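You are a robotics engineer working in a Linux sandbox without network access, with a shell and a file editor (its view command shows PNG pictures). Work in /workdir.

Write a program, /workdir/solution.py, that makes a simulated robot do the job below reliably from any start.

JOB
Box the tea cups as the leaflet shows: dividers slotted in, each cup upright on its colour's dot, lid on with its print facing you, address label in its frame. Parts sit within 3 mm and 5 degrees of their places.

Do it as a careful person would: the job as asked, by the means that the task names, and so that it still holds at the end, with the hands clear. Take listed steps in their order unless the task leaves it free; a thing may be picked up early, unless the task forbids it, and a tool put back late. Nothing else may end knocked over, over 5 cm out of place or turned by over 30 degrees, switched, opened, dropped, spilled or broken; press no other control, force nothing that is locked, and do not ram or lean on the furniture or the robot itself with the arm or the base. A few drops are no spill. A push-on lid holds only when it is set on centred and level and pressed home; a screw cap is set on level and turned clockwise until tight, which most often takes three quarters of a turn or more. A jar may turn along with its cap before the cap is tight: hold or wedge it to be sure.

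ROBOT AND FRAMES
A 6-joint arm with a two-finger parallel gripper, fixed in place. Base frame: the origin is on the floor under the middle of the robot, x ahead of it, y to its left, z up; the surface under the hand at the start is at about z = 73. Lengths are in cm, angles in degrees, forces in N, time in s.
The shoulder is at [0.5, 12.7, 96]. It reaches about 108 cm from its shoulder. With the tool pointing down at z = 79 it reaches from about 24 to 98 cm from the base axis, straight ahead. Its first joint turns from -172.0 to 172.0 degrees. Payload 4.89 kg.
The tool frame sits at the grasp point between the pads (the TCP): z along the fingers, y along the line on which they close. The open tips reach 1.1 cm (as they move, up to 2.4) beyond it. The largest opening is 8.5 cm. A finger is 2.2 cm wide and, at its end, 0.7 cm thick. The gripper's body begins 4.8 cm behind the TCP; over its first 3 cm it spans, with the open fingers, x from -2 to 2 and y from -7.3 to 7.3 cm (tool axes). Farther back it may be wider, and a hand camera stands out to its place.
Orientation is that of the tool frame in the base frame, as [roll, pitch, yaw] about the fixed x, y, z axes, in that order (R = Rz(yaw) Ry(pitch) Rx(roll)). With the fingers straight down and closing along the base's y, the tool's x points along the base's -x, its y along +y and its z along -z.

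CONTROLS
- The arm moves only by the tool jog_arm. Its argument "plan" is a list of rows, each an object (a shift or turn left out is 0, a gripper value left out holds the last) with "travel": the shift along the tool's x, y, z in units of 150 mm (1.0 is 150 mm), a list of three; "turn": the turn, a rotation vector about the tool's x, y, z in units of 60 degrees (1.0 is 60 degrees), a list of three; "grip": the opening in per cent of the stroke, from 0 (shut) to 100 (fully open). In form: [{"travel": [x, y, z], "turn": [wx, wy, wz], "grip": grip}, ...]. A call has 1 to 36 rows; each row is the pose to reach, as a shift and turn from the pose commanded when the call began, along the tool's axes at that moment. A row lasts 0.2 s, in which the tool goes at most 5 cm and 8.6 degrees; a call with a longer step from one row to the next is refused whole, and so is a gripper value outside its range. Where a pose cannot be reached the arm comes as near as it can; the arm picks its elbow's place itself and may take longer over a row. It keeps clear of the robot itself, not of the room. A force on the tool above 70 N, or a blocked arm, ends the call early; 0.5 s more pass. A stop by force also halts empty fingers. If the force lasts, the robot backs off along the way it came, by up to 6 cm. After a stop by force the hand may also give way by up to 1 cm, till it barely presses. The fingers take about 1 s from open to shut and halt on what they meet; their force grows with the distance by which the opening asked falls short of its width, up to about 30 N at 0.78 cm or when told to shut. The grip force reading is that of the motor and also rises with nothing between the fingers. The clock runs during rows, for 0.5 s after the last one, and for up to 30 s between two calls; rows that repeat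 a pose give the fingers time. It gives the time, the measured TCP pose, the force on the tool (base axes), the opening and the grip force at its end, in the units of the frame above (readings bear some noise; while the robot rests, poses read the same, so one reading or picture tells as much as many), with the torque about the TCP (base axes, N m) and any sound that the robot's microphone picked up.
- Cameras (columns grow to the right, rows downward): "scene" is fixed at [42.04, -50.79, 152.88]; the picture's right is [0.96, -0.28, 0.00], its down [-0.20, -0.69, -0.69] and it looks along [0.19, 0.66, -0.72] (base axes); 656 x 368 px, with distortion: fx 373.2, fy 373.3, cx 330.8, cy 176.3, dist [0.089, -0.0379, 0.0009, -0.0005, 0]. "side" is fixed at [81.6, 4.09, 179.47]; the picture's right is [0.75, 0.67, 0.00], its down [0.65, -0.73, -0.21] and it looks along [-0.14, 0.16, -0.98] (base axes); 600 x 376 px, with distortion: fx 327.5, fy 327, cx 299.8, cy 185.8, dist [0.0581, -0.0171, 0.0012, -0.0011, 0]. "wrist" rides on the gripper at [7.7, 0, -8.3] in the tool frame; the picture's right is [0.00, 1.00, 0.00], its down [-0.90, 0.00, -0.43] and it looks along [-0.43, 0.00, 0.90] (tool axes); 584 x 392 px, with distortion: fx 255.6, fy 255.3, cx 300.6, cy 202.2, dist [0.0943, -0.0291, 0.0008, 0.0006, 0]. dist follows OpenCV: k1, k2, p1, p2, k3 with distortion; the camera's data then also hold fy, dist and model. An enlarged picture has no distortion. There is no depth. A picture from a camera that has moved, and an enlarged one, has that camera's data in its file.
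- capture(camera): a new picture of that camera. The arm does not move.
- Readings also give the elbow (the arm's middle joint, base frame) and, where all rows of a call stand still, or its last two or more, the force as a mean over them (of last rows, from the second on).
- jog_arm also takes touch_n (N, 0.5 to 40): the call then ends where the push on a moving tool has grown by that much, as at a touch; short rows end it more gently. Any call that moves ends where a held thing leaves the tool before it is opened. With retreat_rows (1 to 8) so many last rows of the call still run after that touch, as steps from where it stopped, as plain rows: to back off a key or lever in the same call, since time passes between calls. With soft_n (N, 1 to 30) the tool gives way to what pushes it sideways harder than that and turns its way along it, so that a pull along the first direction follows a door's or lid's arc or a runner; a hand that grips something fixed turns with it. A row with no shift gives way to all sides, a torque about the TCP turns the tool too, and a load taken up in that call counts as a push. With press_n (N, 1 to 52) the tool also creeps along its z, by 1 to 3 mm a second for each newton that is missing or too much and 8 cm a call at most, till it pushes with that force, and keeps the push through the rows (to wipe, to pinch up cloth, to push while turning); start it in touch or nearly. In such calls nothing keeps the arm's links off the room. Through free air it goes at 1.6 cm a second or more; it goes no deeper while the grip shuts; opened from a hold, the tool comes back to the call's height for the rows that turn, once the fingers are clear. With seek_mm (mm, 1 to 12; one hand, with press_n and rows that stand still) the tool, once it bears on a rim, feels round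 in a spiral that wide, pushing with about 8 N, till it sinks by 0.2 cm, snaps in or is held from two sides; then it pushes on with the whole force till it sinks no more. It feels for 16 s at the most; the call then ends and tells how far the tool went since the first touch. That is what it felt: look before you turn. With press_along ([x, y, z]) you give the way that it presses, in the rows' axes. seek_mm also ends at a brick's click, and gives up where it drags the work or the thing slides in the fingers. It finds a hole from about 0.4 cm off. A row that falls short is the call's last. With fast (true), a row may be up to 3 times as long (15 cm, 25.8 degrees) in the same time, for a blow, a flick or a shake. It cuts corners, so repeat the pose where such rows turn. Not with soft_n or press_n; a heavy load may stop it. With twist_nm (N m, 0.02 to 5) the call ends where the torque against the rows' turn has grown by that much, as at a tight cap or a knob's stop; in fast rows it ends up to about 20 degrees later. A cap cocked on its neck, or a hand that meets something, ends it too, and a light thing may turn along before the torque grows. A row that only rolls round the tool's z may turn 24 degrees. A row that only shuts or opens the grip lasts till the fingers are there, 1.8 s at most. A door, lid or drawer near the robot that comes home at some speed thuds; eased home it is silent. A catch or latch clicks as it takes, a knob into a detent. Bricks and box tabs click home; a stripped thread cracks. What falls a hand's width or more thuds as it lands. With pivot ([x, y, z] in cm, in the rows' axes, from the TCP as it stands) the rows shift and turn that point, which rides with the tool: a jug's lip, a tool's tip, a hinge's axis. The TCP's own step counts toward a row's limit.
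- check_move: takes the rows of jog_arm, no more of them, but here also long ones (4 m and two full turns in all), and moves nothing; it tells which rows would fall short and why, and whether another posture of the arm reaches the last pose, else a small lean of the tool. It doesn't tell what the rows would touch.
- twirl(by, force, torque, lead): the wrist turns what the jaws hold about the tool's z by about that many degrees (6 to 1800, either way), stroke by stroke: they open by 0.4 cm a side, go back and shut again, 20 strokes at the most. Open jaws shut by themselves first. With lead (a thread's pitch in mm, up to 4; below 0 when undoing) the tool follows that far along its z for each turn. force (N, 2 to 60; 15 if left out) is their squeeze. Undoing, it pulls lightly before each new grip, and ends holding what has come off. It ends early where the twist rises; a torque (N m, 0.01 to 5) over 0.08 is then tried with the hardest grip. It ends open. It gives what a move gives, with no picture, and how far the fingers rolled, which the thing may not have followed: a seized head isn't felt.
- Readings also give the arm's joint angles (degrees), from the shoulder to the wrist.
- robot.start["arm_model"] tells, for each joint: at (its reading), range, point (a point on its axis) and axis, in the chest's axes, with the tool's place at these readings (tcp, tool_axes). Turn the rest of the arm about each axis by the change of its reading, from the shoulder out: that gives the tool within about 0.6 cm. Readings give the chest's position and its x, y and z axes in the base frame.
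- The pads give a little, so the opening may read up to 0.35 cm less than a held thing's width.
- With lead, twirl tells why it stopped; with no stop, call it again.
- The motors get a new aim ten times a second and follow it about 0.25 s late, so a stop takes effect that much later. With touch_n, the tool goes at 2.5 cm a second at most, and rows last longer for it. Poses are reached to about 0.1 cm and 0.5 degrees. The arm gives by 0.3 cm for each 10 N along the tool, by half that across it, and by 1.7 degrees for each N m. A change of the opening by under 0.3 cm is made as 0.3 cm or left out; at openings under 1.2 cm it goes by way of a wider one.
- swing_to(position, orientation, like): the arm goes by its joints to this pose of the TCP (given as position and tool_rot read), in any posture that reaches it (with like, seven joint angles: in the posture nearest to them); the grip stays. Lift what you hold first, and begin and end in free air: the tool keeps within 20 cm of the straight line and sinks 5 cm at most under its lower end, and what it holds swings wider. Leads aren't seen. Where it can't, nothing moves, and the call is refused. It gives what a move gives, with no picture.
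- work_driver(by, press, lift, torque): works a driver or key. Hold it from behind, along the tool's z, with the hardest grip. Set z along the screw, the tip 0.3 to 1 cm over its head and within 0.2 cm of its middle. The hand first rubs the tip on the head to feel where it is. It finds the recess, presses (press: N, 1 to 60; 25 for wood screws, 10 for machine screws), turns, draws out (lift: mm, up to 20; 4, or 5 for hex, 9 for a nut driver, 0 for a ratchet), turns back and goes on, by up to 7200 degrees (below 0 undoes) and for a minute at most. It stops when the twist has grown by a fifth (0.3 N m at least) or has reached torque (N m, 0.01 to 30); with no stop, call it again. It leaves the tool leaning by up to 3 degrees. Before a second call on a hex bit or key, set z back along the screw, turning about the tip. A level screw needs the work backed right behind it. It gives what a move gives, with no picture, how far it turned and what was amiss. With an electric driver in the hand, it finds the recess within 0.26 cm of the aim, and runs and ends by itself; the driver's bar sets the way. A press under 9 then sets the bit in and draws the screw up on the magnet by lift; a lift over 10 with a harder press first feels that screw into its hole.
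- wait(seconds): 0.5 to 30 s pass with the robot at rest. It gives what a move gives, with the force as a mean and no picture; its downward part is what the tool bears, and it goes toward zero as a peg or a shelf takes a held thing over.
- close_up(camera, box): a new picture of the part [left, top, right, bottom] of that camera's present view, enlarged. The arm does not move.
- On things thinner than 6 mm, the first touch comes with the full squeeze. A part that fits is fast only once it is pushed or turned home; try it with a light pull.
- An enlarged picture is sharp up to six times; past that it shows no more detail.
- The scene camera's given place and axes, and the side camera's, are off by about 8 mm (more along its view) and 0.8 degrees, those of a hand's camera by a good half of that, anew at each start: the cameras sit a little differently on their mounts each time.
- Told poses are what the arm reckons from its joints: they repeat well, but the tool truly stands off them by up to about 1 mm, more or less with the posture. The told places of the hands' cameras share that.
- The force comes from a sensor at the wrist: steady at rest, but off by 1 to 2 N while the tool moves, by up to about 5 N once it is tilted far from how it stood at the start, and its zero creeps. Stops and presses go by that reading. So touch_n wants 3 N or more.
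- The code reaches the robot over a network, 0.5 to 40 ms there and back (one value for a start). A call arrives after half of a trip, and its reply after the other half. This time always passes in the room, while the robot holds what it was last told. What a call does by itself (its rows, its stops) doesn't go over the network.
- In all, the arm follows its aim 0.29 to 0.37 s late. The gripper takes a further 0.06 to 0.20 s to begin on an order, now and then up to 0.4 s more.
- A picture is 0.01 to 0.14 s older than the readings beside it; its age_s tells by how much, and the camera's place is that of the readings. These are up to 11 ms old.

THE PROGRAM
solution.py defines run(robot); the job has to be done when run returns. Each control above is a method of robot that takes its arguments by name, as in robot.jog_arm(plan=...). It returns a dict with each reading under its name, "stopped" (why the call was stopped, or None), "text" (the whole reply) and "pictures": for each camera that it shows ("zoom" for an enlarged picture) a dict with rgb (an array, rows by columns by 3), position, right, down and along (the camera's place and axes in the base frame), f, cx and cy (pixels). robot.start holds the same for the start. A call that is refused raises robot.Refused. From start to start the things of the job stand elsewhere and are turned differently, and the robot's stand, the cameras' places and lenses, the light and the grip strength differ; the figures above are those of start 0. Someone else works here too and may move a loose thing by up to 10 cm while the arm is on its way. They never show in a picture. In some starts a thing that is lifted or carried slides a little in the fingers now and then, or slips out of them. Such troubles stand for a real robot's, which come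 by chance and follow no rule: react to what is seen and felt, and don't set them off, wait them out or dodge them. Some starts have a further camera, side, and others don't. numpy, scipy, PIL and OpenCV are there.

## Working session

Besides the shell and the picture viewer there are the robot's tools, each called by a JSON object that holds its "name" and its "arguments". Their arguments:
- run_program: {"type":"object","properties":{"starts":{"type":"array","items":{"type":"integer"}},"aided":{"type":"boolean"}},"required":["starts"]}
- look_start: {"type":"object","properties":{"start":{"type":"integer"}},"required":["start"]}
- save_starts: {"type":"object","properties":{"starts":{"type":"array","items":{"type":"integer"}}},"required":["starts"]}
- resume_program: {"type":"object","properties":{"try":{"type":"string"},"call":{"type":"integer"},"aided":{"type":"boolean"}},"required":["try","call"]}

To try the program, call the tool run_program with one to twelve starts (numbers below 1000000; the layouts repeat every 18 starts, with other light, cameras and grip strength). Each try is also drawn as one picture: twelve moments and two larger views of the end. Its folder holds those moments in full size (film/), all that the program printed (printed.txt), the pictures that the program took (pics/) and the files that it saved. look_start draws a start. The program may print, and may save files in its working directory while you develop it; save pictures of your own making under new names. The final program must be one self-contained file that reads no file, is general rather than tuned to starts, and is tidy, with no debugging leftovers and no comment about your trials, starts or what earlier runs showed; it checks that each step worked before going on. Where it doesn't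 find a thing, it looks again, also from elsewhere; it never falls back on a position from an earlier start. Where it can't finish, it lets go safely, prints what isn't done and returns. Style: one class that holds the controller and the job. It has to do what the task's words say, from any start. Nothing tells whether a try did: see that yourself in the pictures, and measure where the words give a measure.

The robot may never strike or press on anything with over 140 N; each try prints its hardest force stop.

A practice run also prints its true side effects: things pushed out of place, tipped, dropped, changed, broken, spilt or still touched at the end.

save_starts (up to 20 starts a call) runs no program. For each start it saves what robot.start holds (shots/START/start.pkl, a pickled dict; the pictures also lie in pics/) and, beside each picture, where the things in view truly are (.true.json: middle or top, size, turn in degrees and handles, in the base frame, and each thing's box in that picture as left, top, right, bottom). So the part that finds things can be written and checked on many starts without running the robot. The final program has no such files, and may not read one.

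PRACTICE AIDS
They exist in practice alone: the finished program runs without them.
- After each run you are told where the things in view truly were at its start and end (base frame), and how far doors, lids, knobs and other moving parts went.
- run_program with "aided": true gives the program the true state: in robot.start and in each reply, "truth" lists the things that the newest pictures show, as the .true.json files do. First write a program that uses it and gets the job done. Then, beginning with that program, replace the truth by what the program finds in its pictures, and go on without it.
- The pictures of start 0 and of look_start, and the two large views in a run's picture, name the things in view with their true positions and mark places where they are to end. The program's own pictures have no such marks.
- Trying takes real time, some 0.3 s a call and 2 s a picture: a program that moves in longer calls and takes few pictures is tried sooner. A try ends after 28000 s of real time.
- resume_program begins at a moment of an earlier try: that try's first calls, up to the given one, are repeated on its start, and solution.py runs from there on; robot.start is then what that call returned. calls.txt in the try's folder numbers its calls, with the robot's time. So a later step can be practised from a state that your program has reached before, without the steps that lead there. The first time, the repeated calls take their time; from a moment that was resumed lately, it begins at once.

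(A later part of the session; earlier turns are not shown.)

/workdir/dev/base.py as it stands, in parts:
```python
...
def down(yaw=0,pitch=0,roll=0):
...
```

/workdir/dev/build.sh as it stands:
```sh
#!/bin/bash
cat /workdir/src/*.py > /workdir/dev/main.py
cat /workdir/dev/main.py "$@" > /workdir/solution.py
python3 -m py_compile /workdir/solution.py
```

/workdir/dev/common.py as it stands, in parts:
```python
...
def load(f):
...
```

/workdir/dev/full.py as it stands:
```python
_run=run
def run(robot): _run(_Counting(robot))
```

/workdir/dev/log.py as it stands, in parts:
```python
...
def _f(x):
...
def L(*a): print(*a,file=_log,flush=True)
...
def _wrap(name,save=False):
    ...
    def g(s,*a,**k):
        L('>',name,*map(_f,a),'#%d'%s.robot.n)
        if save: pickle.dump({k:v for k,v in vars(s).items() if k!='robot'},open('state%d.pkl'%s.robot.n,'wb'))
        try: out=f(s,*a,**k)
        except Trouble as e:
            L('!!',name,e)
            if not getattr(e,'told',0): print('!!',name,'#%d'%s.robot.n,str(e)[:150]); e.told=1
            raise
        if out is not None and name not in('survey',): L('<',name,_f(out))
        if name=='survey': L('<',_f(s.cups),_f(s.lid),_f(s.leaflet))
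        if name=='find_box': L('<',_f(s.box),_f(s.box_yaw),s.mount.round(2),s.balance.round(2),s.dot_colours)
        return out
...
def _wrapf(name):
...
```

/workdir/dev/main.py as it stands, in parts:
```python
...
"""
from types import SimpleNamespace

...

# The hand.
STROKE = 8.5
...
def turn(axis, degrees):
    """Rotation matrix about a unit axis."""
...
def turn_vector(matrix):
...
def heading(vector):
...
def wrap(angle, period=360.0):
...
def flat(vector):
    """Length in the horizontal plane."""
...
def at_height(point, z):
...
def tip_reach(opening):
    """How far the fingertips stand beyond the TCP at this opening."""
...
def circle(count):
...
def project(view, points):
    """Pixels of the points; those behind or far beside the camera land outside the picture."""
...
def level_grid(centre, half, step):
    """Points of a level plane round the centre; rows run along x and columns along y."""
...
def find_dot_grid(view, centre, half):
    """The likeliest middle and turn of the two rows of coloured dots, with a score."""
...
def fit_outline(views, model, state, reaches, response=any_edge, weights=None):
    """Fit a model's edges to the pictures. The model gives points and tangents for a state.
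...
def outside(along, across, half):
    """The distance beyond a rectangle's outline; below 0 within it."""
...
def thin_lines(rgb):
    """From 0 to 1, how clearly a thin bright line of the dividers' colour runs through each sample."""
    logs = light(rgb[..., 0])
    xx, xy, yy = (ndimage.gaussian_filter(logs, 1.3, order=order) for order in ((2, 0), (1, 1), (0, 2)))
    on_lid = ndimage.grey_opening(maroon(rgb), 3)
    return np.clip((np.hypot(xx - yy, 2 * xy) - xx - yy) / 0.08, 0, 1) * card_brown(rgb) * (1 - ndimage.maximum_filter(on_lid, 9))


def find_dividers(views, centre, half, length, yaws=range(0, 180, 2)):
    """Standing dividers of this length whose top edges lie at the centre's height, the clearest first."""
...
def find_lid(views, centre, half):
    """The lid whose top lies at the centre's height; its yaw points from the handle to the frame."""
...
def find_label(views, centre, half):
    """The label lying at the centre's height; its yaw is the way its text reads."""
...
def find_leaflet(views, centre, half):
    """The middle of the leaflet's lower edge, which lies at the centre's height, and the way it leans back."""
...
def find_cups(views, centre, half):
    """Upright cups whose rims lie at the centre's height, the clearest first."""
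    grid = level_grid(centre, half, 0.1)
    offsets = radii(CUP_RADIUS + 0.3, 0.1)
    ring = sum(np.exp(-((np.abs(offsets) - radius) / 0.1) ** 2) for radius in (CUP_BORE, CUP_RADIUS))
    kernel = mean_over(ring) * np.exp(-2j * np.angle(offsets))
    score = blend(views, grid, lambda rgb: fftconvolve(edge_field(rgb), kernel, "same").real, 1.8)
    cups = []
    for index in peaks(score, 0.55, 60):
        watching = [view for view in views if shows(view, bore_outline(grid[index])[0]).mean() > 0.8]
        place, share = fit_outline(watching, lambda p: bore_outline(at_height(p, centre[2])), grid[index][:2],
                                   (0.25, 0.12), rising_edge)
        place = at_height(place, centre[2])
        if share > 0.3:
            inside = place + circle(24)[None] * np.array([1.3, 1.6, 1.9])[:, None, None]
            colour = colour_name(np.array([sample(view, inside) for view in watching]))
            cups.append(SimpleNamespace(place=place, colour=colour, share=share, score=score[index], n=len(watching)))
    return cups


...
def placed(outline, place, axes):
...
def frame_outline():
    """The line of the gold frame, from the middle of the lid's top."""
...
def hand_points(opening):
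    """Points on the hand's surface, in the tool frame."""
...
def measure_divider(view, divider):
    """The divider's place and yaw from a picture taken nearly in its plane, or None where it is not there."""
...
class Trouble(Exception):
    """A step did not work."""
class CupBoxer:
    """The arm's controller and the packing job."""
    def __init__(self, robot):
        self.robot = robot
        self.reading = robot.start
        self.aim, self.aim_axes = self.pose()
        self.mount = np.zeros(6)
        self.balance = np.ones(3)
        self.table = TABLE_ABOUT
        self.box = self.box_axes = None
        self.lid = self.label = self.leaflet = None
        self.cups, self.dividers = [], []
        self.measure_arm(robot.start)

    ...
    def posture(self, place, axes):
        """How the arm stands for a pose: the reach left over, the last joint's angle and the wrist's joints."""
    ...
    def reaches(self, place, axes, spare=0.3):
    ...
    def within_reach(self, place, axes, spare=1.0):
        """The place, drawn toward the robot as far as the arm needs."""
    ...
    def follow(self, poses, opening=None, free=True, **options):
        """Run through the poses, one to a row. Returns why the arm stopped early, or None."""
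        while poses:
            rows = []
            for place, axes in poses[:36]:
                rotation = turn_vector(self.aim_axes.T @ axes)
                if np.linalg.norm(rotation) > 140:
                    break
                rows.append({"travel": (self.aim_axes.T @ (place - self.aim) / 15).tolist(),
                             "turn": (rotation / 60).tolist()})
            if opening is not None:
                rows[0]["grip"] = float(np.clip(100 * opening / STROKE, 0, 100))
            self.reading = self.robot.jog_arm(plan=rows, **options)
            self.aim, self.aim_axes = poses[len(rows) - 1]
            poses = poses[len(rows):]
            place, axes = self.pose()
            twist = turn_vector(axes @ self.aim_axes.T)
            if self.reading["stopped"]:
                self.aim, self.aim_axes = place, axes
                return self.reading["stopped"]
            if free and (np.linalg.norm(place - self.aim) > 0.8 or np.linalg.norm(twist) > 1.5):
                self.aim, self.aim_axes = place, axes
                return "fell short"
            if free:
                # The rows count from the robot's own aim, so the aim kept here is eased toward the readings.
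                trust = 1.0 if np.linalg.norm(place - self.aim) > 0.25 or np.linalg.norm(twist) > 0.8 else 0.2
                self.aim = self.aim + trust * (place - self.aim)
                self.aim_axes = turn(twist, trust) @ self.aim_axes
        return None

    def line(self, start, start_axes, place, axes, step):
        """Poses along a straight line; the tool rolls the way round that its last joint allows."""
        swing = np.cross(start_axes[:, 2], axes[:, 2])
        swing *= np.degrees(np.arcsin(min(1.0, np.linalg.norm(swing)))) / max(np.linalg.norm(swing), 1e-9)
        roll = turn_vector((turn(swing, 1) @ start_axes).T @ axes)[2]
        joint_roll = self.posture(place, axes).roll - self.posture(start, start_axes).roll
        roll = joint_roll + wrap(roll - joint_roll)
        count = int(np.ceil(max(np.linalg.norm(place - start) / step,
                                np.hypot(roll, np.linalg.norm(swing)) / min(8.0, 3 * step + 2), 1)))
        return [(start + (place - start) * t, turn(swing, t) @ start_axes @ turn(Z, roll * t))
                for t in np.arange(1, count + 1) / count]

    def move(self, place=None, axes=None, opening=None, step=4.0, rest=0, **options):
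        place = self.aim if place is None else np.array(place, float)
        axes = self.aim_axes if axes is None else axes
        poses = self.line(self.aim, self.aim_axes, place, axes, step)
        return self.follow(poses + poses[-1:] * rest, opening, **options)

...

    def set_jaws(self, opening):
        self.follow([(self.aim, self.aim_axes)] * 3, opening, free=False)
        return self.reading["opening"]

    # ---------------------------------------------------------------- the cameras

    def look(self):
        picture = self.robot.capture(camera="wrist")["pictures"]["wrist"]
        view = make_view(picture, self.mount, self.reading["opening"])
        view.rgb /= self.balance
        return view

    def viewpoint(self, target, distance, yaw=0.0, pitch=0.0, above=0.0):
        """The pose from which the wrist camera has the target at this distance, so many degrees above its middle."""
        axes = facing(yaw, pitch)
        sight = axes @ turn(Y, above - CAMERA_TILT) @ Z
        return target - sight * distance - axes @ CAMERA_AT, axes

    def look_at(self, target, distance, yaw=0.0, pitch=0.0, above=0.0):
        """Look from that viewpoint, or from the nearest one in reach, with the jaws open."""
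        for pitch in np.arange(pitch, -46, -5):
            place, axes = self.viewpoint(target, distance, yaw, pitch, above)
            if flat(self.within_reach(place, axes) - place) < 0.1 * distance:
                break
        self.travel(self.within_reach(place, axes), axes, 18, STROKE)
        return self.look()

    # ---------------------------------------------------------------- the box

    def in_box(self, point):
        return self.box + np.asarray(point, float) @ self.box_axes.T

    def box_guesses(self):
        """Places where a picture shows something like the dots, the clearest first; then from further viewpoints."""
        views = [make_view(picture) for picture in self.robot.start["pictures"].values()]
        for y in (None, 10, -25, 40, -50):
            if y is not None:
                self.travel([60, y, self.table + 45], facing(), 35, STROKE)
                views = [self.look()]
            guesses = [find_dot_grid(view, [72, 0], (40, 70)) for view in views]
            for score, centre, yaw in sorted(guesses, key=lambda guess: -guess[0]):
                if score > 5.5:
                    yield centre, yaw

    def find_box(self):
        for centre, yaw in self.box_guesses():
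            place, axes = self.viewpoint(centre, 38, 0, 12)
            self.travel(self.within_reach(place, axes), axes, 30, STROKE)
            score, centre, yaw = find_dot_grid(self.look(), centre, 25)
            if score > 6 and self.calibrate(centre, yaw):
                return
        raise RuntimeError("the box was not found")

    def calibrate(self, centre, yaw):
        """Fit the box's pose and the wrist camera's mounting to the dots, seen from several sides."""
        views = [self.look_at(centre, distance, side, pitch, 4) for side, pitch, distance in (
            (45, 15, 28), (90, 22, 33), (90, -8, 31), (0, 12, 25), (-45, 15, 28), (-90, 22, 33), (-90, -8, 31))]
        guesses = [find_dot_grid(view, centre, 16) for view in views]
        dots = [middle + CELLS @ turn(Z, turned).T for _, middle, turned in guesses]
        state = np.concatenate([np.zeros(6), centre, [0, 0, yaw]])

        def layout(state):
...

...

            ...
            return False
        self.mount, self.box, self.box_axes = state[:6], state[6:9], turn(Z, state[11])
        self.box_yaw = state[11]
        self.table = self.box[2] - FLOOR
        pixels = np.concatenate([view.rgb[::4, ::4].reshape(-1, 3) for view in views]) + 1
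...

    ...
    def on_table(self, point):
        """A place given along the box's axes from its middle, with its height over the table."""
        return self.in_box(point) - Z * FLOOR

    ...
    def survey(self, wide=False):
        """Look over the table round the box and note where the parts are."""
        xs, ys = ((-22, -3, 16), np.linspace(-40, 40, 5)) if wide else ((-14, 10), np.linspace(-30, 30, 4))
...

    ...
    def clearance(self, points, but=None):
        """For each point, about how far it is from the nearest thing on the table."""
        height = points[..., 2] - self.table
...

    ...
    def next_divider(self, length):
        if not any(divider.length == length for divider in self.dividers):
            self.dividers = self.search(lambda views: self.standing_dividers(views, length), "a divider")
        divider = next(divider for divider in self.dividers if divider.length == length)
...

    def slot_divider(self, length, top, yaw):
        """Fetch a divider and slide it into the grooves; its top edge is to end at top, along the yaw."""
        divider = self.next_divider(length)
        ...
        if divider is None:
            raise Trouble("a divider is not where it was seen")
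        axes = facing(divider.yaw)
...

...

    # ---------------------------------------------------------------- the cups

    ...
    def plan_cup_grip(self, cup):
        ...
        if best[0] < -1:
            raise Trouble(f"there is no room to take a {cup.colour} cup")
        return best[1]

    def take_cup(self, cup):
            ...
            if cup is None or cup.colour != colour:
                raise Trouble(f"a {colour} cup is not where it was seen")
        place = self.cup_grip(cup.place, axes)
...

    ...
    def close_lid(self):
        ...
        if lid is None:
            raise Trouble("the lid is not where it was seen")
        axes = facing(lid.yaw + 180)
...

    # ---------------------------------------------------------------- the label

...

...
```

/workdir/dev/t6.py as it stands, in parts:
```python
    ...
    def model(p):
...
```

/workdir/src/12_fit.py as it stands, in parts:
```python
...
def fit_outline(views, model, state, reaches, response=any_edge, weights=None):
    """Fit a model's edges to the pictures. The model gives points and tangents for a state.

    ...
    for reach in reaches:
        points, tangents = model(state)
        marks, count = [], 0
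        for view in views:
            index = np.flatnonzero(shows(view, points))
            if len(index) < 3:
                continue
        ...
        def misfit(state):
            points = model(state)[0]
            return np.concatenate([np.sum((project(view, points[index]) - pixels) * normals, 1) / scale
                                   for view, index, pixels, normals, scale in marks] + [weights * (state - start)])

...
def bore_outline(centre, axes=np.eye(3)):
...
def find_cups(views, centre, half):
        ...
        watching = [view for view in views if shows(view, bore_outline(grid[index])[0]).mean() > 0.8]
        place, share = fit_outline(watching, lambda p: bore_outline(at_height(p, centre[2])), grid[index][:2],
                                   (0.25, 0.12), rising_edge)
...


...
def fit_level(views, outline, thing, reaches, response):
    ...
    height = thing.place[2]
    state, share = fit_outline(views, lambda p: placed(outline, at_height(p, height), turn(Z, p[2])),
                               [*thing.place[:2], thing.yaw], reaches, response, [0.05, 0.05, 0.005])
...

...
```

```bash
cd /workdir && python3 - <<'E'
p='src/00_head.py'; s=open(p).read()
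s=s[:s.index('# The hand.')]+'''# The hand; a step is the way gone in one row of a move.
STROKE = 8.5
CAMERA_AT = np.array([7.7, 0.0, -8.3])
CAMERA_TILT = 25.4
ROLL_LIMIT = 168.0
FREE_STEP, CARRY_STEP = 3.4, 1.0
TRIES = 5

# The box; heights count from the table, and the far row of cells comes first.
TABLE_ABOUT = 73.0
FLOOR, WALL = 1.3, 5.3
PITCH = 4.9
DOT_RADIUS = 1.41
BOX_HALF = np.array([5.57, 12.9])
CELLS = np.array([[row * PITCH / 2, col * PITCH, 0.0] for row in (1, -1) for col in range(-2, 3)])
HUES = {"red": 358, "yellow": 45, "green": 140, "blue": 220}

# The parts.
LONG, SHORT = 25.0, 10.3
DIVIDER_HEIGHT, DIVIDER_THICKNESS = 4.0, 0.3
RACK_TOP, RACK_HEIGHT = 4.48, 2.2
CUP_HEIGHT, CUP_RADIUS, CUP_BORE, CUP_FOOT = 6.2, 2.1, 1.75, 1.5
LID_HALF, LID_HEIGHT, LID_SEAT = np.array([13.25, 5.93]), 6.9, 1.2
HANDLE_HALF, HANDLE_HEIGHT = np.array([3.1, 0.7]), 2.7
FRAME_AT, FRAME_HALF, FRAME_LINE = 8.42, np.array([4.1, 2.9]), 0.2
LABEL_HALF, LABEL_HEIGHT = np.array([3.7, 2.5]), 3.65
LEAFLET_WIDTH, LEAFLET_LEAN = 42.8, 60.0

# Shifts along the tool's x and y, and twists, tried in turn where a part meets a rim.
NUDGES = np.array([(0, 0, 0), (0, 1, 0), (0, -1, 0), (1, 0, 0), (-1, 0, 0), (0, 0, 1), (0, 0, -1), (1, 1, 0),
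                   (-1, -1, 0), (-1, 1, 0), (1, -1, 0), (0, 2, 0), (0, -2, 0), (2, 0, 0), (-2, 0, 0)]) * (0.14, 0.1, 0.5)


'''
open(p,'w').write(s)

p='src/20_ctrl.py'; s=open(p).read()
s=s.replace('''        self.box = self.box_axes = None
        self.lid = self.label = self.leaflet = None
        self.cups, self.dividers = [], []
''','''        self.box = self.box_axes = self.box_yaw = self.dot_colours = None
        self.lid = self.label = self.leaflet = self.load = None
        self.cups, self.dividers, self.racks, self.views = [], [], [], []
''')
s=s.replace('''            twist = turn_vector(axes @ self.aim_axes.T)
            if self.reading["stopped"]:
                self.aim, self.aim_axes = place, axes
                return self.reading["stopped"]
            if free and (np.linalg.norm(place - self.aim) > 0.8 or np.linalg.norm(twist) > 1.5):
                self.aim, self.aim_axes = place, axes
                return "fell short"
            if free:
                # The rows count from the robot's own aim, so the aim kept here is eased toward the readings.
                trust = 1.0 if np.linalg.norm(place - self.aim) > 0.25 or np.linalg.norm(twist) > 0.8 else 0.2
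                self.aim = self.aim + trust * (place - self.aim)
                self.aim_axes = turn(twist, trust) @ self.aim_axes
        return None
''','''            twist = turn_vector(axes @ self.aim_axes.T)
            miss = max(np.linalg.norm(place - self.aim) / 0.25, np.linalg.norm(twist) / 0.7)
            stop = self.reading["stopped"] or (free and miss > 3 and "the arm fell short")
            if stop or free:
                # The rows count from the robot's own aim, so the aim kept here is eased toward the readings.
                trust = 1.0 if stop or miss > 1 else 0.2
                self.aim = self.aim + trust * (place - self.aim)
                self.aim_axes = turn(twist, trust) @ self.aim_axes
            self.check_load()
            if stop:
                return stop
        return None

    def holds(self, width):
        return width - min(0.45, width / 2) < self.reading["opening"] < width + 0.3 and self.reading["finger_force"] > 5

    def check_load(self):
        """Raise a trouble if the thing that should be in the jaws is gone."""
        if self.load and not self.holds(self.load.width):
            load, self.load = self.load, None
            self.set_jaws(0)
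            if not self.holds(load.width):
                raise Trouble(f"{load.name} slipped out of the fingers")
            self.load = load
''')
a=s.index("    def move(self"); b=s.index("    def set_jaws")
s=s[:a]+'''    def move(self, place, axes=None, opening=None, step=CARRY_STEP):
        """Go straight through free air."""
        poses = self.line(self.aim, self.aim_axes, place, self.aim_axes if axes is None else axes, step)
        self.go(poses, opening)

    def go(self, poses, opening=None):
        stop = self.follow(poses + poses[-1:], opening)
        if stop:
            raise Trouble(f"a move ended early: {stop}")

    def home_in(self, place, axes):
        """Go to a pose nearby and take out what the arm is left off by."""
        for _ in range(3):
            self.move(place, axes, step=0.5)
            at, turned = self.pose()
            if np.linalg.norm(at - place) < 0.05 and np.linalg.norm(turn_vector(turned.T @ axes)) < 0.16:
                break
            self.aim, self.aim_axes = at, turned

    def travel(self, place, axes, height, opening=None):
        """Rise to this height over the table, cross over in front of the leaflet and come down to the pose."""
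        start = at_height(self.aim, max(self.table + height, self.aim[2]))
        end = at_height(place, max(self.table + height, place[2]))
        corners = [(start, self.aim_axes), (end, axes), (place, axes)]
        if self.leaflet and (flat(end - start) > 6 or np.linalg.norm(turn_vector(axes.T @ self.aim_axes)) > 10):
            corners[1:1] = [(self.before_leaflet(*corner), corner[1]) for corner in corners[:2]]
        poses = [(self.aim, self.aim_axes)]
        for corner in corners:
            if np.linalg.norm(corner[0] - poses[-1][0]) > 0.01 or not np.allclose(corner[1], poses[-1][1]):
                poses += self.line(*poses[-1], *corner, CARRY_STEP if self.load else FREE_STEP)
        self.go([(self.within_reach(p, a, 0.1), a) for p, a in poses[1:] or poses], opening)

    def before_leaflet(self, place, axes):
        """The place, drawn toward the robot till the hand can turn there without meeting the leaflet's plane."""
        points = np.array([place - Z * 7, place, place - axes[:, 2] * 8.5, *self.posture(place, axes).joints])
        gaps = self.over_leaflet(points) - [2.5, 6, 11, 8, 8, 8, 8]
        return place + X * min(0.0, gaps.min()) / np.sin(np.radians(LEAFLET_LEAN))

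    def over_leaflet(self, points):
        return (points - self.leaflet.place) @ turn(Z, self.leaflet.yaw) @ turn(Y, -LEAFLET_LEAN) @ Z

    def lower(self, place, force=4, step=0.4):
        """Go to the place until the tool touches. Returns how far above it the tool ends."""
        self.follow(self.line(self.aim, self.aim_axes, place, self.aim_axes, step), touch_n=force, free=False)
        return self.pose()[0][2] - place[2]

    def press(self, force):
        self.follow([(self.aim, self.aim_axes)] * 4, press_n=force, free=False)
        self.aim = at_height(self.aim, self.pose()[0][2])

'''+s[b:]
s=s.replace('''        self.follow([(self.aim, self.aim_axes)] * 3, opening, free=False)
        return self.reading["opening"]
''','''        self.follow([(self.aim, self.aim_axes)] * 3, opening, free=False)

    def grip(self, place, width, name):
        """Come down to the place and close the jaws on a thing of this width."""
        if self.lower(place, force=5, step=0.5) > 0.3:
            raise Trouble(f"the fingers met something above {name}")
        opening = self.reading["opening"]
        self.set_jaws(0)
        if not self.holds(width):
            self.set_jaws(opening)
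            raise Trouble(f"the jaws missed {name}")
        self.load = SimpleNamespace(name=name, width=width, place=place, axes=self.aim_axes)

    def release(self, play=1.3):
        """Open the jaws by the play and rise clear of what they held."""
        self.load = None
        self.set_jaws(self.reading["opening"] + play)
        self.move(self.within_reach(self.aim + Z * 4.5, self.aim_axes, 0.1), step=1.5)

    def slide_in(self, place, axes, enough):
        """Lower the held part from just over its place till it is within enough of it, nudging it past rims."""
        for x, y, twist in NUDGES:
            goal = place + axes @ [x, y, 0]
            self.home_in(at_height(goal, self.aim[2]), turn(Z, twist) @ axes)
            if self.lower(goal - Z * 0.15, step=0.3) < enough:
                return
            self.move(self.aim + Z * 0.8, step=0.4)
        raise Trouble(f"{self.load.name} does not go into its place")

    def push_down(self, top, force):
        """Push with the shut fingertips on a surface that belongs at top. Returns how far above that it ends."""
        place = top + Z * tip_reach(0)
        self.travel(place + Z * 3.2, facing(self.box_yaw + 45), place[2] + 3.2 - self.table, 0)
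        return self.lower(place - Z * 0.8, force, 0.3) - 0.8

    def stand_clear(self):
        """Put a held thing back where it was taken, let go and rise."""
        with suppress(Trouble):
            if self.load:
                self.travel(self.load.place + Z * 4, self.load.axes, self.aim[2] - self.table + 3)
                self.slide_in(self.load.place, self.load.axes, 1.2)
        with suppress(Trouble):
            if self.load:
                self.release()
            self.travel(self.aim, self.aim_axes, 0)
            self.move(self.within_reach(at_height(self.aim, max(self.aim[2], self.table + 16)), self.aim_axes, 0.1))
''')
s=s.replace('''self.travel([60, y, self.table + 45], facing(), 35, STROKE)''','''self.travel(np.array([60, y, self.table + 45]), facing(), 35, STROKE)''')
s=s.replace('''        raise RuntimeError("the box was not found")''','''        raise Trouble("the box was not found")''')
s=s.replace('''        guesses = [find_dot_grid(view, centre, 16) for view in views]
''','''        views += [self.look_at(centre + Y * y, 30, 0, 16, 4) for y in (-15, 15)]
        guesses = [find_dot_grid(view, centre, 16) for view in views]
''')
s=s.replace('''        self.mount, self.box, self.box_axes = state[:6], state[6:9], turn(Z, state[11])
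        self.box_yaw = state[11]
''','''        self.mount, self.box, self.box_yaw, self.box_axes = state[:6], state[6:9], state[11], turn(Z, state[11])
''')
s=s.replace("            self.travel(self.aim, self.aim_axes, 0)\n","")
open(p,'w').write(s)

p='src/00_head.py'; s=open(p).read()
s=s.replace("from types import SimpleNamespace","from contextlib import suppress\nfrom types import SimpleNamespace")
open(p,'w').write(s)
E
cat > src/30_job.py <<'E'

    # ---------------------------------------------------------------- the table

    def on_table(self, point):
        """A place given along the box's axes from its middle, with its height over the table."""
        return self.in_box(point) - Z * FLOOR

    def beyond_box(self, points):
        local = (np.asarray(points) - self.box) @ self.box_axes
        return outside(local[..., 0], local[..., 1], BOX_HALF)

    def survey(self, wide=False):
        """Look over the table round the box and note where the parts are."""
        xs, ys = ((-22, -3, 16), np.linspace(-40, 40, 5)) if wide else ((-14, 10), np.linspace(-30, 30, 4))
        self.views = [self.look_at(self.on_table([x, y, 5]), 44 if wide else 38, 0, 8, 8)
                      for row, x in enumerate(xs) for y in ys[::(-1) ** row]]
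        half = np.array([40, 56] if wide else [31, 46])
        self.cups = self.upright_cups(self.views, self.on_table([-2, 0, 0]), half)
        self.dividers = self.standing_dividers(self.views)
        self.racks = self.racks or [(at_height(divider.place, self.table + RACK_HEIGHT), divider.yaw,
                                     (0.2 * divider.length + 2, 1.2)) for divider in self.dividers]
        self.lid = self.lid_in(self.views, self.on_table([-2, 0, 0]), half + 4)
        label = find_label(self.views, self.on_table([-4, 0, LABEL_HEIGHT]), half - 2)
        self.label = label if label.score > 0.7 else None
        if self.leaflet is None:
            leaflet = find_leaflet(self.views, self.on_table([17, 0, 0.5]), (11, 50))
            self.leaflet = leaflet if leaflet.score > 0.4 else None

    def clearance(self, points, but=None):
        """For each point, about how far it is from the nearest thing on the table."""
        blocks = [(self.on_table([0, 0, WALL]), self.box_yaw, BOX_HALF + 0.8)] + self.racks
        if self.lid:
            blocks += [(self.lid.place, self.lid.yaw, LID_HALF),
                       (self.lid.place + Z * HANDLE_HEIGHT, self.lid.yaw, HANDLE_HALF)]
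        if self.label:
            blocks.append((self.label.place, self.label.yaw, LABEL_HALF + 1))
        gaps = [points[..., 2] - self.table]
        for top, yaw, half in blocks:
            local = (points - top) @ turn(Z, yaw)
            gaps.append(np.maximum(outside(local[..., 0], local[..., 1], half), local[..., 2]))
        for cup in self.cups:
            if cup is not but:
                offset = points - cup.place + cup.axis * CUP_HEIGHT / 2
                gaps.append(outside(offset @ cup.axis, np.linalg.norm(np.cross(offset, cup.axis), axis=-1),
                                    (CUP_HEIGHT / 2, CUP_RADIUS)))
        if self.leaflet:
            beside = np.abs((points - self.leaflet.place) @ turn(Z, self.leaflet.yaw) @ Y) - LEAFLET_WIDTH / 2
            gaps.append(np.maximum(beside, self.over_leaflet(points)) - 0.6)
        return np.min(gaps, axis=0)

    def room(self, place, axes, opening, but=None):
        """The least gap round the hand and wrist on the way straight down to a pose; below 0 if out of reach."""
        if not (self.reaches(place, axes) and self.reaches(place + Z * 4.5, axes, 0.1)):
            return -np.inf
        rises = np.arange(0, 10, 3)[:, None, None] * Z
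        return min(self.clearance(place + hand_points(opening) @ axes.T + rises, but).min(),
                   self.clearance(self.posture(place, axes).joints + rises, but).min() - 6.5)

    # ---------------------------------------------------------------- the dividers

    def standing_dividers(self, views):
        centre, half = self.on_table([-4, 0, RACK_TOP]), (26, 42)
        found = [d for d in find_dividers(views, centre, half, LONG) if d.score > 0.55 and self.beyond_box(d.place) > 0][:1]
        for divider in find_dividers(views, centre, half, SHORT):
            if divider.score > 0.45 and self.beyond_box(divider.place) > 0 and all(
                    flat(divider.place - other.place) > (LONG / 2 if other.length == LONG else 2) for other in found):
                found.append(divider)
        return found

    def slot_divider(self, length, top, yaw):
        """Fetch a divider and slide it into the grooves; its top edge is to end at top, along the yaw."""
        divider = next((divider for divider in self.dividers if divider.length == length), None)
        if divider is None:
            raise Trouble("no divider was found")
        self.dividers = [other for other in self.dividers if other is not divider]
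        grip = np.array([0.0 if length == LONG else 2.2, 0.0, 1.7 - tip_reach(DIVIDER_THICKNESS)])
        sides = [side for side in wrap(divider.yaw + np.array([0, 180]))
                 if abs(self.posture(divider.place, facing(side)).roll) < ROLL_LIMIT - 8]
        divider.yaw = max(sides, key=lambda side: self.posture(divider.place + facing(side) @ grip, facing(side)).spare
                          - 0.01 * abs(side - yaw))
        divider = measure_divider(self.look_at(divider.place, 13 + 0.44 * length, divider.yaw, 8, -3), divider)
        if divider is None:
            raise Trouble("a divider is not where it was seen")
        axes = facing(divider.yaw)
        place = divider.place + axes @ grip
        self.travel(place + Z * 3, axes, 12, 1.8)
        self.grip(place, DIVIDER_THICKNESS, "a divider")
        axes = facing(yaw)
        place = top + axes @ grip
        self.travel(place + Z * (DIVIDER_HEIGHT + 1.5), axes, 13.5)
        self.slide_in(place, axes, DIVIDER_HEIGHT - 1.3)
        self.release()

    def divider_is_home(self, length, top, yaw):
        """Push on both halves of the divider and feel whether its top edge is level with the walls."""
        return all(abs(self.push_down(top + turn(Z, yaw) @ X * side * 0.28 * length, 8)) < 0.25 for side in (1, -1))

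    # ---------------------------------------------------------------- the cups

    def upright_cups(self, views, centre, half):
        """The cups that stand on the table round the centre, and in the box."""
        cups = [cup for cup in find_cups(views, at_height(centre, self.table + CUP_HEIGHT), half)
                if self.beyond_box(cup.place) > 0]
        if self.beyond_box(centre) < np.min(half):
            cups += [cup for cup in find_cups(views, self.in_box(Z * CUP_HEIGHT), BOX_HALF + 3)
                     if self.beyond_box(cup.place) < 0]
        return cups

    def cup_near(self, place, distance):
        return min((cup for cup in self.cups if flat(cup.place - place) < distance), default=None,
                   key=lambda cup: flat(cup.place - place))

    def note_cups(self, view, near):
        """Bring the list of cups up to date with a picture; returns the cup that stands near a place, if any."""
        found = [cup for cup in self.upright_cups([view], near, 13)
                 if flat(cup.place - near) < 2.4 or not self.cup_near(cup.place, 2.4)]
        self.cups = found + [cup for cup in self.cups if flat(cup.place - near) > 2.4]
        return self.cup_near(near, 2.4)

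    @staticmethod
    def cup_grip(cup, axes):
        """Where the TCP goes to take the cup."""
        depth = 0.9 + 1.1 * np.linalg.norm(np.cross(axes[:, 2], cup.axis))
        return cup.place - cup.axis * depth - axes[:, 2] * (tip_reach(2 * CUP_RADIUS) - 1.0)

    def cup_play(self, cup):
        """How much wider than the cup the jaws are to stand round it."""
        return 0.75 if self.beyond_box(cup.place) < 0 else 1.8

    def plan_cup_grip(self, cup):
        """The tool axes, as nearly along the cup as may be, that reach it with room round the hand."""
        yaws = np.arange(-175, 180, 10) if cup.axis[2] > 0.95 else heading(cup.axis) + np.array([0, 180])
        best = (-1.0, None)
        for axes in sorted((facing(yaw, pitch) for yaw in yaws for pitch in range(-55, 56, 5)),
                           key=lambda axes: axes[:, 2] @ cup.axis):
            slant = np.degrees(np.arccos(np.clip(-axes[:, 2] @ cup.axis, -1, 1)))
            cost = (slant > 2) + slant / 45 + abs(abs(heading(-axes[:, 0])) - 45) / 400
            if 7.5 - cost > best[0]:
                room = self.room(self.cup_grip(cup, axes), axes, 2 * CUP_RADIUS + self.cup_play(cup), cup)
                best = max(best, (12 * min(room, 0.5) + min(room, 1.5) - cost, axes), key=lambda pair: pair[0])
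        if best[1] is None:
            raise Trouble(f"there is no room to take a {cup.colour} cup")
        return best[1]

    def take_cup(self, cup):
        """Grip the cup, with a look at it from high and from low on the way down. Returns the cup as last seen."""
        axes, colour = self.plan_cup_grip(cup), cup.colour
        for rise in (9, 4.5):
            over = self.cup_grip(cup, axes) + Z * rise
            self.travel(over, axes, 15 if rise > 5 else 0, STROKE if rise > 5 else 2 * CUP_RADIUS + self.cup_play(cup))
            cup = self.note_cups(self.look(), cup.place)
            if cup is None or cup.colour != colour:
                raise Trouble(f"a {colour} cup is not where it was seen")
        place = self.cup_grip(cup, axes)
        self.move(place + Z * 3.5)
        self.grip(place, 2 * CUP_RADIUS - 0.1, f"a {colour} cup")
        self.cups = [other for other in self.cups if other is not cup]
        return cup

    def put_cup(self, cup, rim, rotation):
        """Carry the held cup over, turned by the rotation, and set it down with its rim's middle at this place."""
        place, axes = rim + rotation @ (self.aim - cup.place), rotation @ self.aim_axes
        cup = SimpleNamespace(place=rim, axis=rotation @ cup.axis, colour=cup.colour)
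        height = FLOOR + 2 * CUP_HEIGHT + 1.6 + place[2] - rim[2]
        self.travel(at_height(place, self.table + height), axes, height)
        if self.lower(place - Z * 0.3, step=0.5) > 1.6:
            raise Trouble(f"a {cup.colour} cup did not go down")
        self.release(self.cup_play(cup))
        self.cups.append(cup)

    def set_cup_aside(self, cup):
        """Set the held cup down on clear table, upright and where the upright hand can take it."""
        spots = self.on_table(level_grid([-10, 12, CUP_HEIGHT], (11, 21), 1.0).reshape(-1, 3))
        gaps = self.clearance(spots - Z * (CUP_HEIGHT - 1) + circle(12)[:, None] * CUP_RADIUS + Z * 3).min(0)
        gaps = np.minimum(gaps, 4 * self.clearance(spots - Z * (CUP_HEIGHT - 1) + circle(12)[:, None] * (CUP_RADIUS + 0.5)).min(0))
        righting = turn(np.cross(cup.axis, Z) / max(flat(cup.axis), 1e-9), np.degrees(np.arccos(cup.axis[2])))
        best = (-1.0, None, None)
        for spot in spots[np.argsort(flat(spots - cup.place) / 30 - np.minimum(gaps, 3))][:60:4]:
            for yaw in (0, 30, -30, 60, -60, 90, -90, 135, -135, 180):
                rotation = turn(Z, yaw) @ righting
                room = self.room(spot + rotation @ (self.aim - cup.place), rotation @ self.aim_axes, STROKE - 2)
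                best = max(best, (min(room, 1.5) - abs(yaw) / 400, spot, rotation), key=lambda entry: entry[0])
            if best[0] > 1.3:
                break
        if best[0] < 0:
            raise Trouble(f"there is no room to set a {cup.colour} cup down")
        self.put_cup(cup, best[1], best[2])

    def loose_cup(self, colour):
        """The cup of this colour to pack next."""
        packed = [self.cup_near(self.in_box(CELLS[cell]), 2) for cell, dot in enumerate(self.dot_colours) if dot == colour]
        cups = [cup for cup in self.cups if cup.colour == colour and all(cup is not other for other in packed)]
        if not cups:
            raise Trouble(f"no {colour} cup was found")
        return min(cups, key=lambda cup: flat(cup.place - self.arm.shoulder))

    def pack_cup(self, cell):
        """Bring a cup to the cell; one that the upright hand can't take is first set down where it can."""
        colour, rim = self.dot_colours[cell], self.in_box(CELLS[cell] + Z * CUP_HEIGHT)
        for _ in range(5):
            cup = self.take_cup(self.cup_near(rim, 2) or self.loose_cup(colour))
            if cup.colour == colour and cup.axis[2] > 0.99 and self.aim_axes[2, 2] < -0.999:
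                yaw = heading(-self.aim_axes[:, 0]) - self.box_yaw
                self.put_cup(cup, rim, turn(Z, np.copysign(45, yaw) - yaw))
                return
            self.set_cup_aside(cup)

    def cup_is_home(self, cell):
        """Look whether a cup of the dot's colour stands upright on it."""
        rim = self.in_box(CELLS[cell] + Z * CUP_HEIGHT)
        if np.linalg.norm(self.aim - rim - Z * 5) > 1.5:
            self.travel(rim + Z * 5, facing(self.box_yaw), 16)
        self.set_jaws(STROKE)
        cup = self.note_cups(self.look(), rim)
        return bool(cup) and cup.colour == self.dot_colours[cell] and flat(cup.place - rim) < 0.22

    # ---------------------------------------------------------------- the lid

    def lid_in(self, views, centre, half):
        """The lid, lying on the table or on something."""
        for rise in (0, 2, 4.5, 7.5):
            lid = find_lid(views, at_height(centre, self.table + LID_HEIGHT + rise), half)
            if lid.score > 1.0:
                lid.axes = turn(Z, lid.yaw)
                return lid
        return None

    def measure_lid(self, near):
        """Look closely at the lid whose top is near this place."""
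        views = [self.look_at(near, 26, 0, 12, 8)]
        self.lid = self.lid_in(views, near, 24)
        if self.lid:
            frame = self.lid.place + self.lid.axes @ X * FRAME_AT
            views += [self.look_at(frame + Y * y, 19, 0, 18, 4) for y in (-6, 6)]
            self.lid = fit_lid(views, self.lid, (1.2, 0.6, 0.3, 0.15))
        return self.lid

    def close_lid(self):
        lid = self.lid and self.measure_lid(self.lid.place)
        if not lid:
            raise Trouble("the lid was not found")
        hold = Z * (HANDLE_HEIGHT + tip_reach(2 * HANDLE_HALF[1]) - 2.0)
        self.travel(lid.place + lid.axes @ (hold + Z * 4), lid.axes @ facing(180), lid.place[2] - self.table + 9, 4.5)
        lid = fit_lid([self.look()], lid, (0.6, 0.3, 0.15))
        if not lid:
            raise Trouble("the lid is not where it was seen")
        self.grip(lid.place + lid.axes @ hold, 2 * HANDLE_HALF[1], "the lid")
        seat, seat_axes = self.on_table([0, 0, LID_SEAT + LID_HEIGHT]), turn(Z, self.box_yaw - 90)
        place, axes = seat + hold, seat_axes @ facing(180)
        self.travel(place + Z * 8.2, axes, max(place[2] + 8.2, self.aim[2] + 3) - self.table)
        at, turned = self.pose()
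        lid = fit_lid([self.look()], SimpleNamespace(place=at - hold, axes=turned @ facing(180).T), (1.2, 0.6, 0.3, 0.15))
        if not lid:
            raise Trouble("the lid has shifted in the fingers")
        rotation = seat_axes @ lid.axes.T
        place, axes = seat + rotation @ (at - lid.place), rotation @ turned
        self.home_in(place + Z * 8, axes)
        if self.lower(place + Z * (WALL - LID_SEAT + 1.0)) > 0.3:
            raise Trouble("the lid does not pass the cups")
        self.slide_in(place, axes, WALL - LID_SEAT - 1.3)
        self.press(15)
        self.release(3)
        self.lid = SimpleNamespace(place=seat, axes=seat_axes, yaw=self.box_yaw - 90)

    def lid_is_home(self):
        """Look whether the lid sits on the box the right way round, and push both its ends home."""
        seat = self.on_table([0, 0, LID_SEAT + LID_HEIGHT])
        lid = self.measure_lid(seat)
        if not lid or flat(lid.place - seat) > 0.5 or abs(wrap(lid.yaw - self.box_yaw + 90)) > 3:
            return False
        heights = [self.push_down(seat + self.box_axes @ Y * y, 12) for y in (FRAME_AT, -FRAME_AT)]
        return max(np.abs(heights)) < 0.25

    # ---------------------------------------------------------------- the job

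    def steps(self):
        """The leaflet's steps: what each makes sure of, how it is done and how it is checked."""
        top = FLOOR + DIVIDER_HEIGHT
        slots = [("the long divider", LONG, self.on_table([0, 0, top]), self.box_yaw + 90)]
        slots += [(f"short divider {k + 1}", SHORT, self.on_table([0, (k - 1.5) * PITCH, top]), self.box_yaw)
                  for k in range(4)]
        steps = [(name, self.slot_divider, self.divider_is_home, slot) for name, *slot in slots]
        steps += [(f"cup {cell + 1} ({colour})", self.pack_cup, self.cup_is_home, [cell])
                  for cell, colour in enumerate(self.dot_colours)]
        return steps + [("the lid", self.close_lid, self.lid_is_home, [])]

    def make_sure(self, step, check, arguments):
        """Do a step and check it. Until the check passes, look over the table again and repeat the step."""
        for count in range(TRIES):
            trouble = Trouble("it does not sit in its place")
            try:
                if count:
                    self.survey(wide=count % 2 == 0)
                step(*arguments)
            except Trouble as raised:
                trouble = raised
                self.stand_clear()
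            if check(*arguments):
                return
        raise trouble

    def work(self):
        left = ["the dividers", "the cups", "the lid", "the label"]
        try:
            self.find_box()
            self.survey()
            steps = self.steps()
            for done, (_, step, check, arguments) in enumerate(steps):
                left = [name for name, *_ in steps[done:]]
                self.make_sure(step, check, arguments)
            print("Done: the cups are boxed, the lid is on and the label is in its frame.")
        except (Trouble, self.robot.Refused) as trouble:
            print(f"Stopped: {trouble}. Not done: {', '.join(left)}.")
        with suppress(self.robot.Refused):
            self.stand_clear()


def run(robot):
    CupBoxer(robot).work()
E
cat >> src/12_fit.py <<'E'


def fit_lid(views, lid, reaches):
    """The lid's pose, fitted to the line of its frame from a guess; None where the pictures don't bear it out."""
    outline = frame_outline()

    def pose(state):
        return lid.place + lid.axes @ state[:3], lid.axes @ turn(state[3:], 1)

    state, share = fit_outline(views, lambda state: placed(outline, *pose(state)), np.zeros(6), reaches, gold_line,
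                               [0.05, 0.05, 0.05, 0.02, 0.01, 0.01])
    place, axes = pose(state)
    return SimpleNamespace(place=place, axes=axes, yaw=heading(axes[:, 0]), share=share) if share > 0.6 else None


E
sed -i 's/cups.append(SimpleNamespace(place=place, colour=colour, share=share, score=score\[index\], n=len(watching)))/cups.append(SimpleNamespace(place=place, axis=Z, colour=colour, share=share, score=score[index]))/; s/peaks(score, 0.55, 60)/peaks(score, 0.57, 35)/' src/12_fit.py
cat > dev/hooks.py <<'E'
for _k in ('slot_divider','pack_cup','close_lid','stick_label'):
    if hasattr(CupBoxer,_k): _wrap(_k,True)
for _k in ('find_box','survey','take_cup','put_cup','plan_cup_grip','set_cup_aside','lower','measure_lid','take_label','stand_clear','note_cups','push_down','divider_is_home','cup_is_home','lid_is_home','label_is_home','slide_in','fallen_cups'):
    if hasattr(CupBoxer,_k): _wrap(_k)
for _k in ('measure_divider','fit_level','fit_lid','fit_cup'):
    if _k in globals(): _wrapf(_k)
E
dev/build.sh dev/log.py dev/full.py; python3 -m pyflakes dev/main.py
```

```text
python3.13: No module named pyflakes
```

```bash
cd /workdir && python3 - <<'E'
p='src/30_job.py'; s=open(p).read()
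a=s.index("    def set_cup_aside"); b=s.index("    def loose_cup")
s=s[:a]+'''    def free_spots(self, near):
        """Places on clear table where the upright hand reaches, the best first."""
        low, high = self.ground
        spots = self.on_table(level_grid(at_height((low + high) / 2, 0), (high - low)[:2] / 2, 1.5).reshape(-1, 3))
        gaps = self.clearance(spots + Z * 1.5) - CUP_RADIUS
        order = np.argsort(flat(spots - near) / 30 - np.minimum(gaps, 3.5))
        return [spots[k] for k in order if gaps[k] > 1 and self.reaches(spots[k] + Z * 7, facing(), 3)]

    def set_cup_aside(self, cup):
        """Stand the held cup on clear table; if the hand is too slanted for that, lay it with its mouth to the robot."""
        if -self.aim_axes[:, 2] @ cup.axis > 0.5:
            righting = turn(np.cross(cup.axis, Z) / max(flat(cup.axis), 1e-9), np.degrees(np.arccos(cup.axis[2])))
            middle, yaws = CUP_HEIGHT / 2, (0, 30, -30, 60, -60, 90, -90, 135, -135, 180)
        else:
            righting = turn(Z, 180 - heading(cup.axis))
            middle, yaws = CUP_RADIUS, (0, 25, -25, 50, -50)
        best = (0.0, None, None)
        for spot in self.free_spots(cup.place)[:120:3]:
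            for yaw in yaws:
                rotation = turn(Z, yaw) @ righting
                rim = spot + Z * middle + rotation @ cup.axis * CUP_HEIGHT / 2
                room = self.room(rim + rotation @ (self.aim - cup.place), rotation @ self.aim_axes, STROKE - 2)
                best = max(best, (min(room, 1.5) - abs(yaw) / 500, rim, rotation), key=lambda entry: entry[0])
            if best[0] > 1.1:
                break
        if best[1] is None:
            raise Trouble(f"there is no room to set a {cup.colour} cup down")
        self.put_cup(cup, *best[1:])

'''+s[b:]
s=s.replace('''        gaps = [points[..., 2] - self.table]
''','''        gaps = []
''')
s=s.replace('''        return min(self.clearance(place + hand_points(opening) @ axes.T + rises, but).min(),
                   self.clearance(self.posture(place, axes).joints + rises, but).min() - 6.5)
''','''        hand, joints = place + hand_points(opening) @ axes.T, self.posture(place, axes).joints
        return min(min(self.clearance(points + rises, but).min(), points[:, 2].min() - self.table) - radius
                   for points, radius in ((hand, 0.0), (joints, 6.5)))
''')
s=s.replace('''        self.racks = self.racks or [(at_height(divider.place, self.table + RACK_HEIGHT), divider.yaw,
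                                     (0.2 * divider.length + 2, 1.2)) for divider in self.dividers]
''','')
s=s.replace('''    def clearance(self, points, but=None):
        """For each point, about how far it is from the nearest thing on the table."""''','''    def note_fixtures(self):
        """The racks under the dividers, and the stretch of table that the box and the cups show to be there."""
        self.racks = [(at_height(divider.place, self.table + RACK_HEIGHT), divider.yaw, (0.2 * divider.length + 2, 1.2))
                      for divider in self.dividers]
        places = (np.array([self.box] + [thing.place for thing in self.cups + self.dividers]) - self.box) @ self.box_axes
        self.ground = places.min(0) + 2, places.max(0) - 2

    def clearance(self, points, but=None):
        """For each point, about how far it is from the nearest thing on the table."""''')
s=s.replace('''            self.survey()
            steps = self.steps()''','''            self.survey()
            self.note_fixtures()
            steps = self.steps()''')
open(p,'w').write(s)
p='src/20_ctrl.py'; s=open(p).read()
s=s.replace("self.lid = self.label = self.leaflet = self.load = None","self.lid = self.label = self.leaflet = self.ground = self.load = None")
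open(p,'w').write(s)

p='src/12_fit.py'; s=open(p).read()
s=s.replace("The model gives points and tangents for a state.","The model gives points and tangents for a state and a view.")
s=s.replace('''        points, tangents = model(state)
        marks, count = [], 0
        for view in views:
''','''        marks, count = [], 0
        for view in views:
            points, tangents = model(state, view)
''')
s=s.replace('''            points = model(state)[0]
            return np.concatenate([np.sum((project(view, points[index]) - pixels) * normals, 1) / scale
''','''            return np.concatenate([np.sum((project(view, model(state, view)[0][index]) - pixels) * normals, 1) / scale
''')
s=s.replace("lambda p: bore_outline(","lambda p, _: bore_outline(").replace("lambda p: placed(","lambda p, _: placed(").replace("lambda state: placed(","lambda state, _: placed(")
open(p,'w').write(s)
E
grep -n "^def \|^class " src/*.py | awk -F: '{print $3}' | tr '\n' ' ' | cut -c1-200; tail -c 200 src/12_fit.py | cat -A | tail -4; dev/build.sh dev/log.py dev/full.py; grep -n "views" dev/log.py
```

```text
def turn(axis, degrees) def turn_vector(matrix) def facing(yaw=0.0, pitch=0.0) def heading(vector) def wrap(angle, period=360.0) def flat(vector) def at_height(point, z) def tip_reach(opening) def cir
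    place, axes = pose(state)$
    return SimpleNamespace(place=place, axes=axes, yaw=heading(axes[:, 0]), share=share) if share > 0.6 else None$
$
$
```

```bash
cd /workdir && sed -i "s/if k!='robot'}/if k not in ('robot','views')}/" dev/log.py && python3 - <<'E'
p='/workdir/dev/log.py'; s=open(p).read()
s=s.replace("if name=='survey': L('<',_f(s.cups),_f(s.lid),_f(s.leaflet))","if name=='survey': [L('   <',_f(x)) for x in s.cups+s.dividers+[s.lid,s.label,s.leaflet]]")
s=s.replace("        if out is not None and name not in","        if name.endswith('is_home') and not out: print('!! not home',name,'#%d'%s.robot.n)\n        if out is not None and name not in")
open(p,'w').write(s)
E
dev/build.sh dev/log.py dev/full.py; df -h /workdir | tail -1; du -sh runs
```

```text
/dev/vda        252G  2.8G   79G   4% /
1.3G	runs
```

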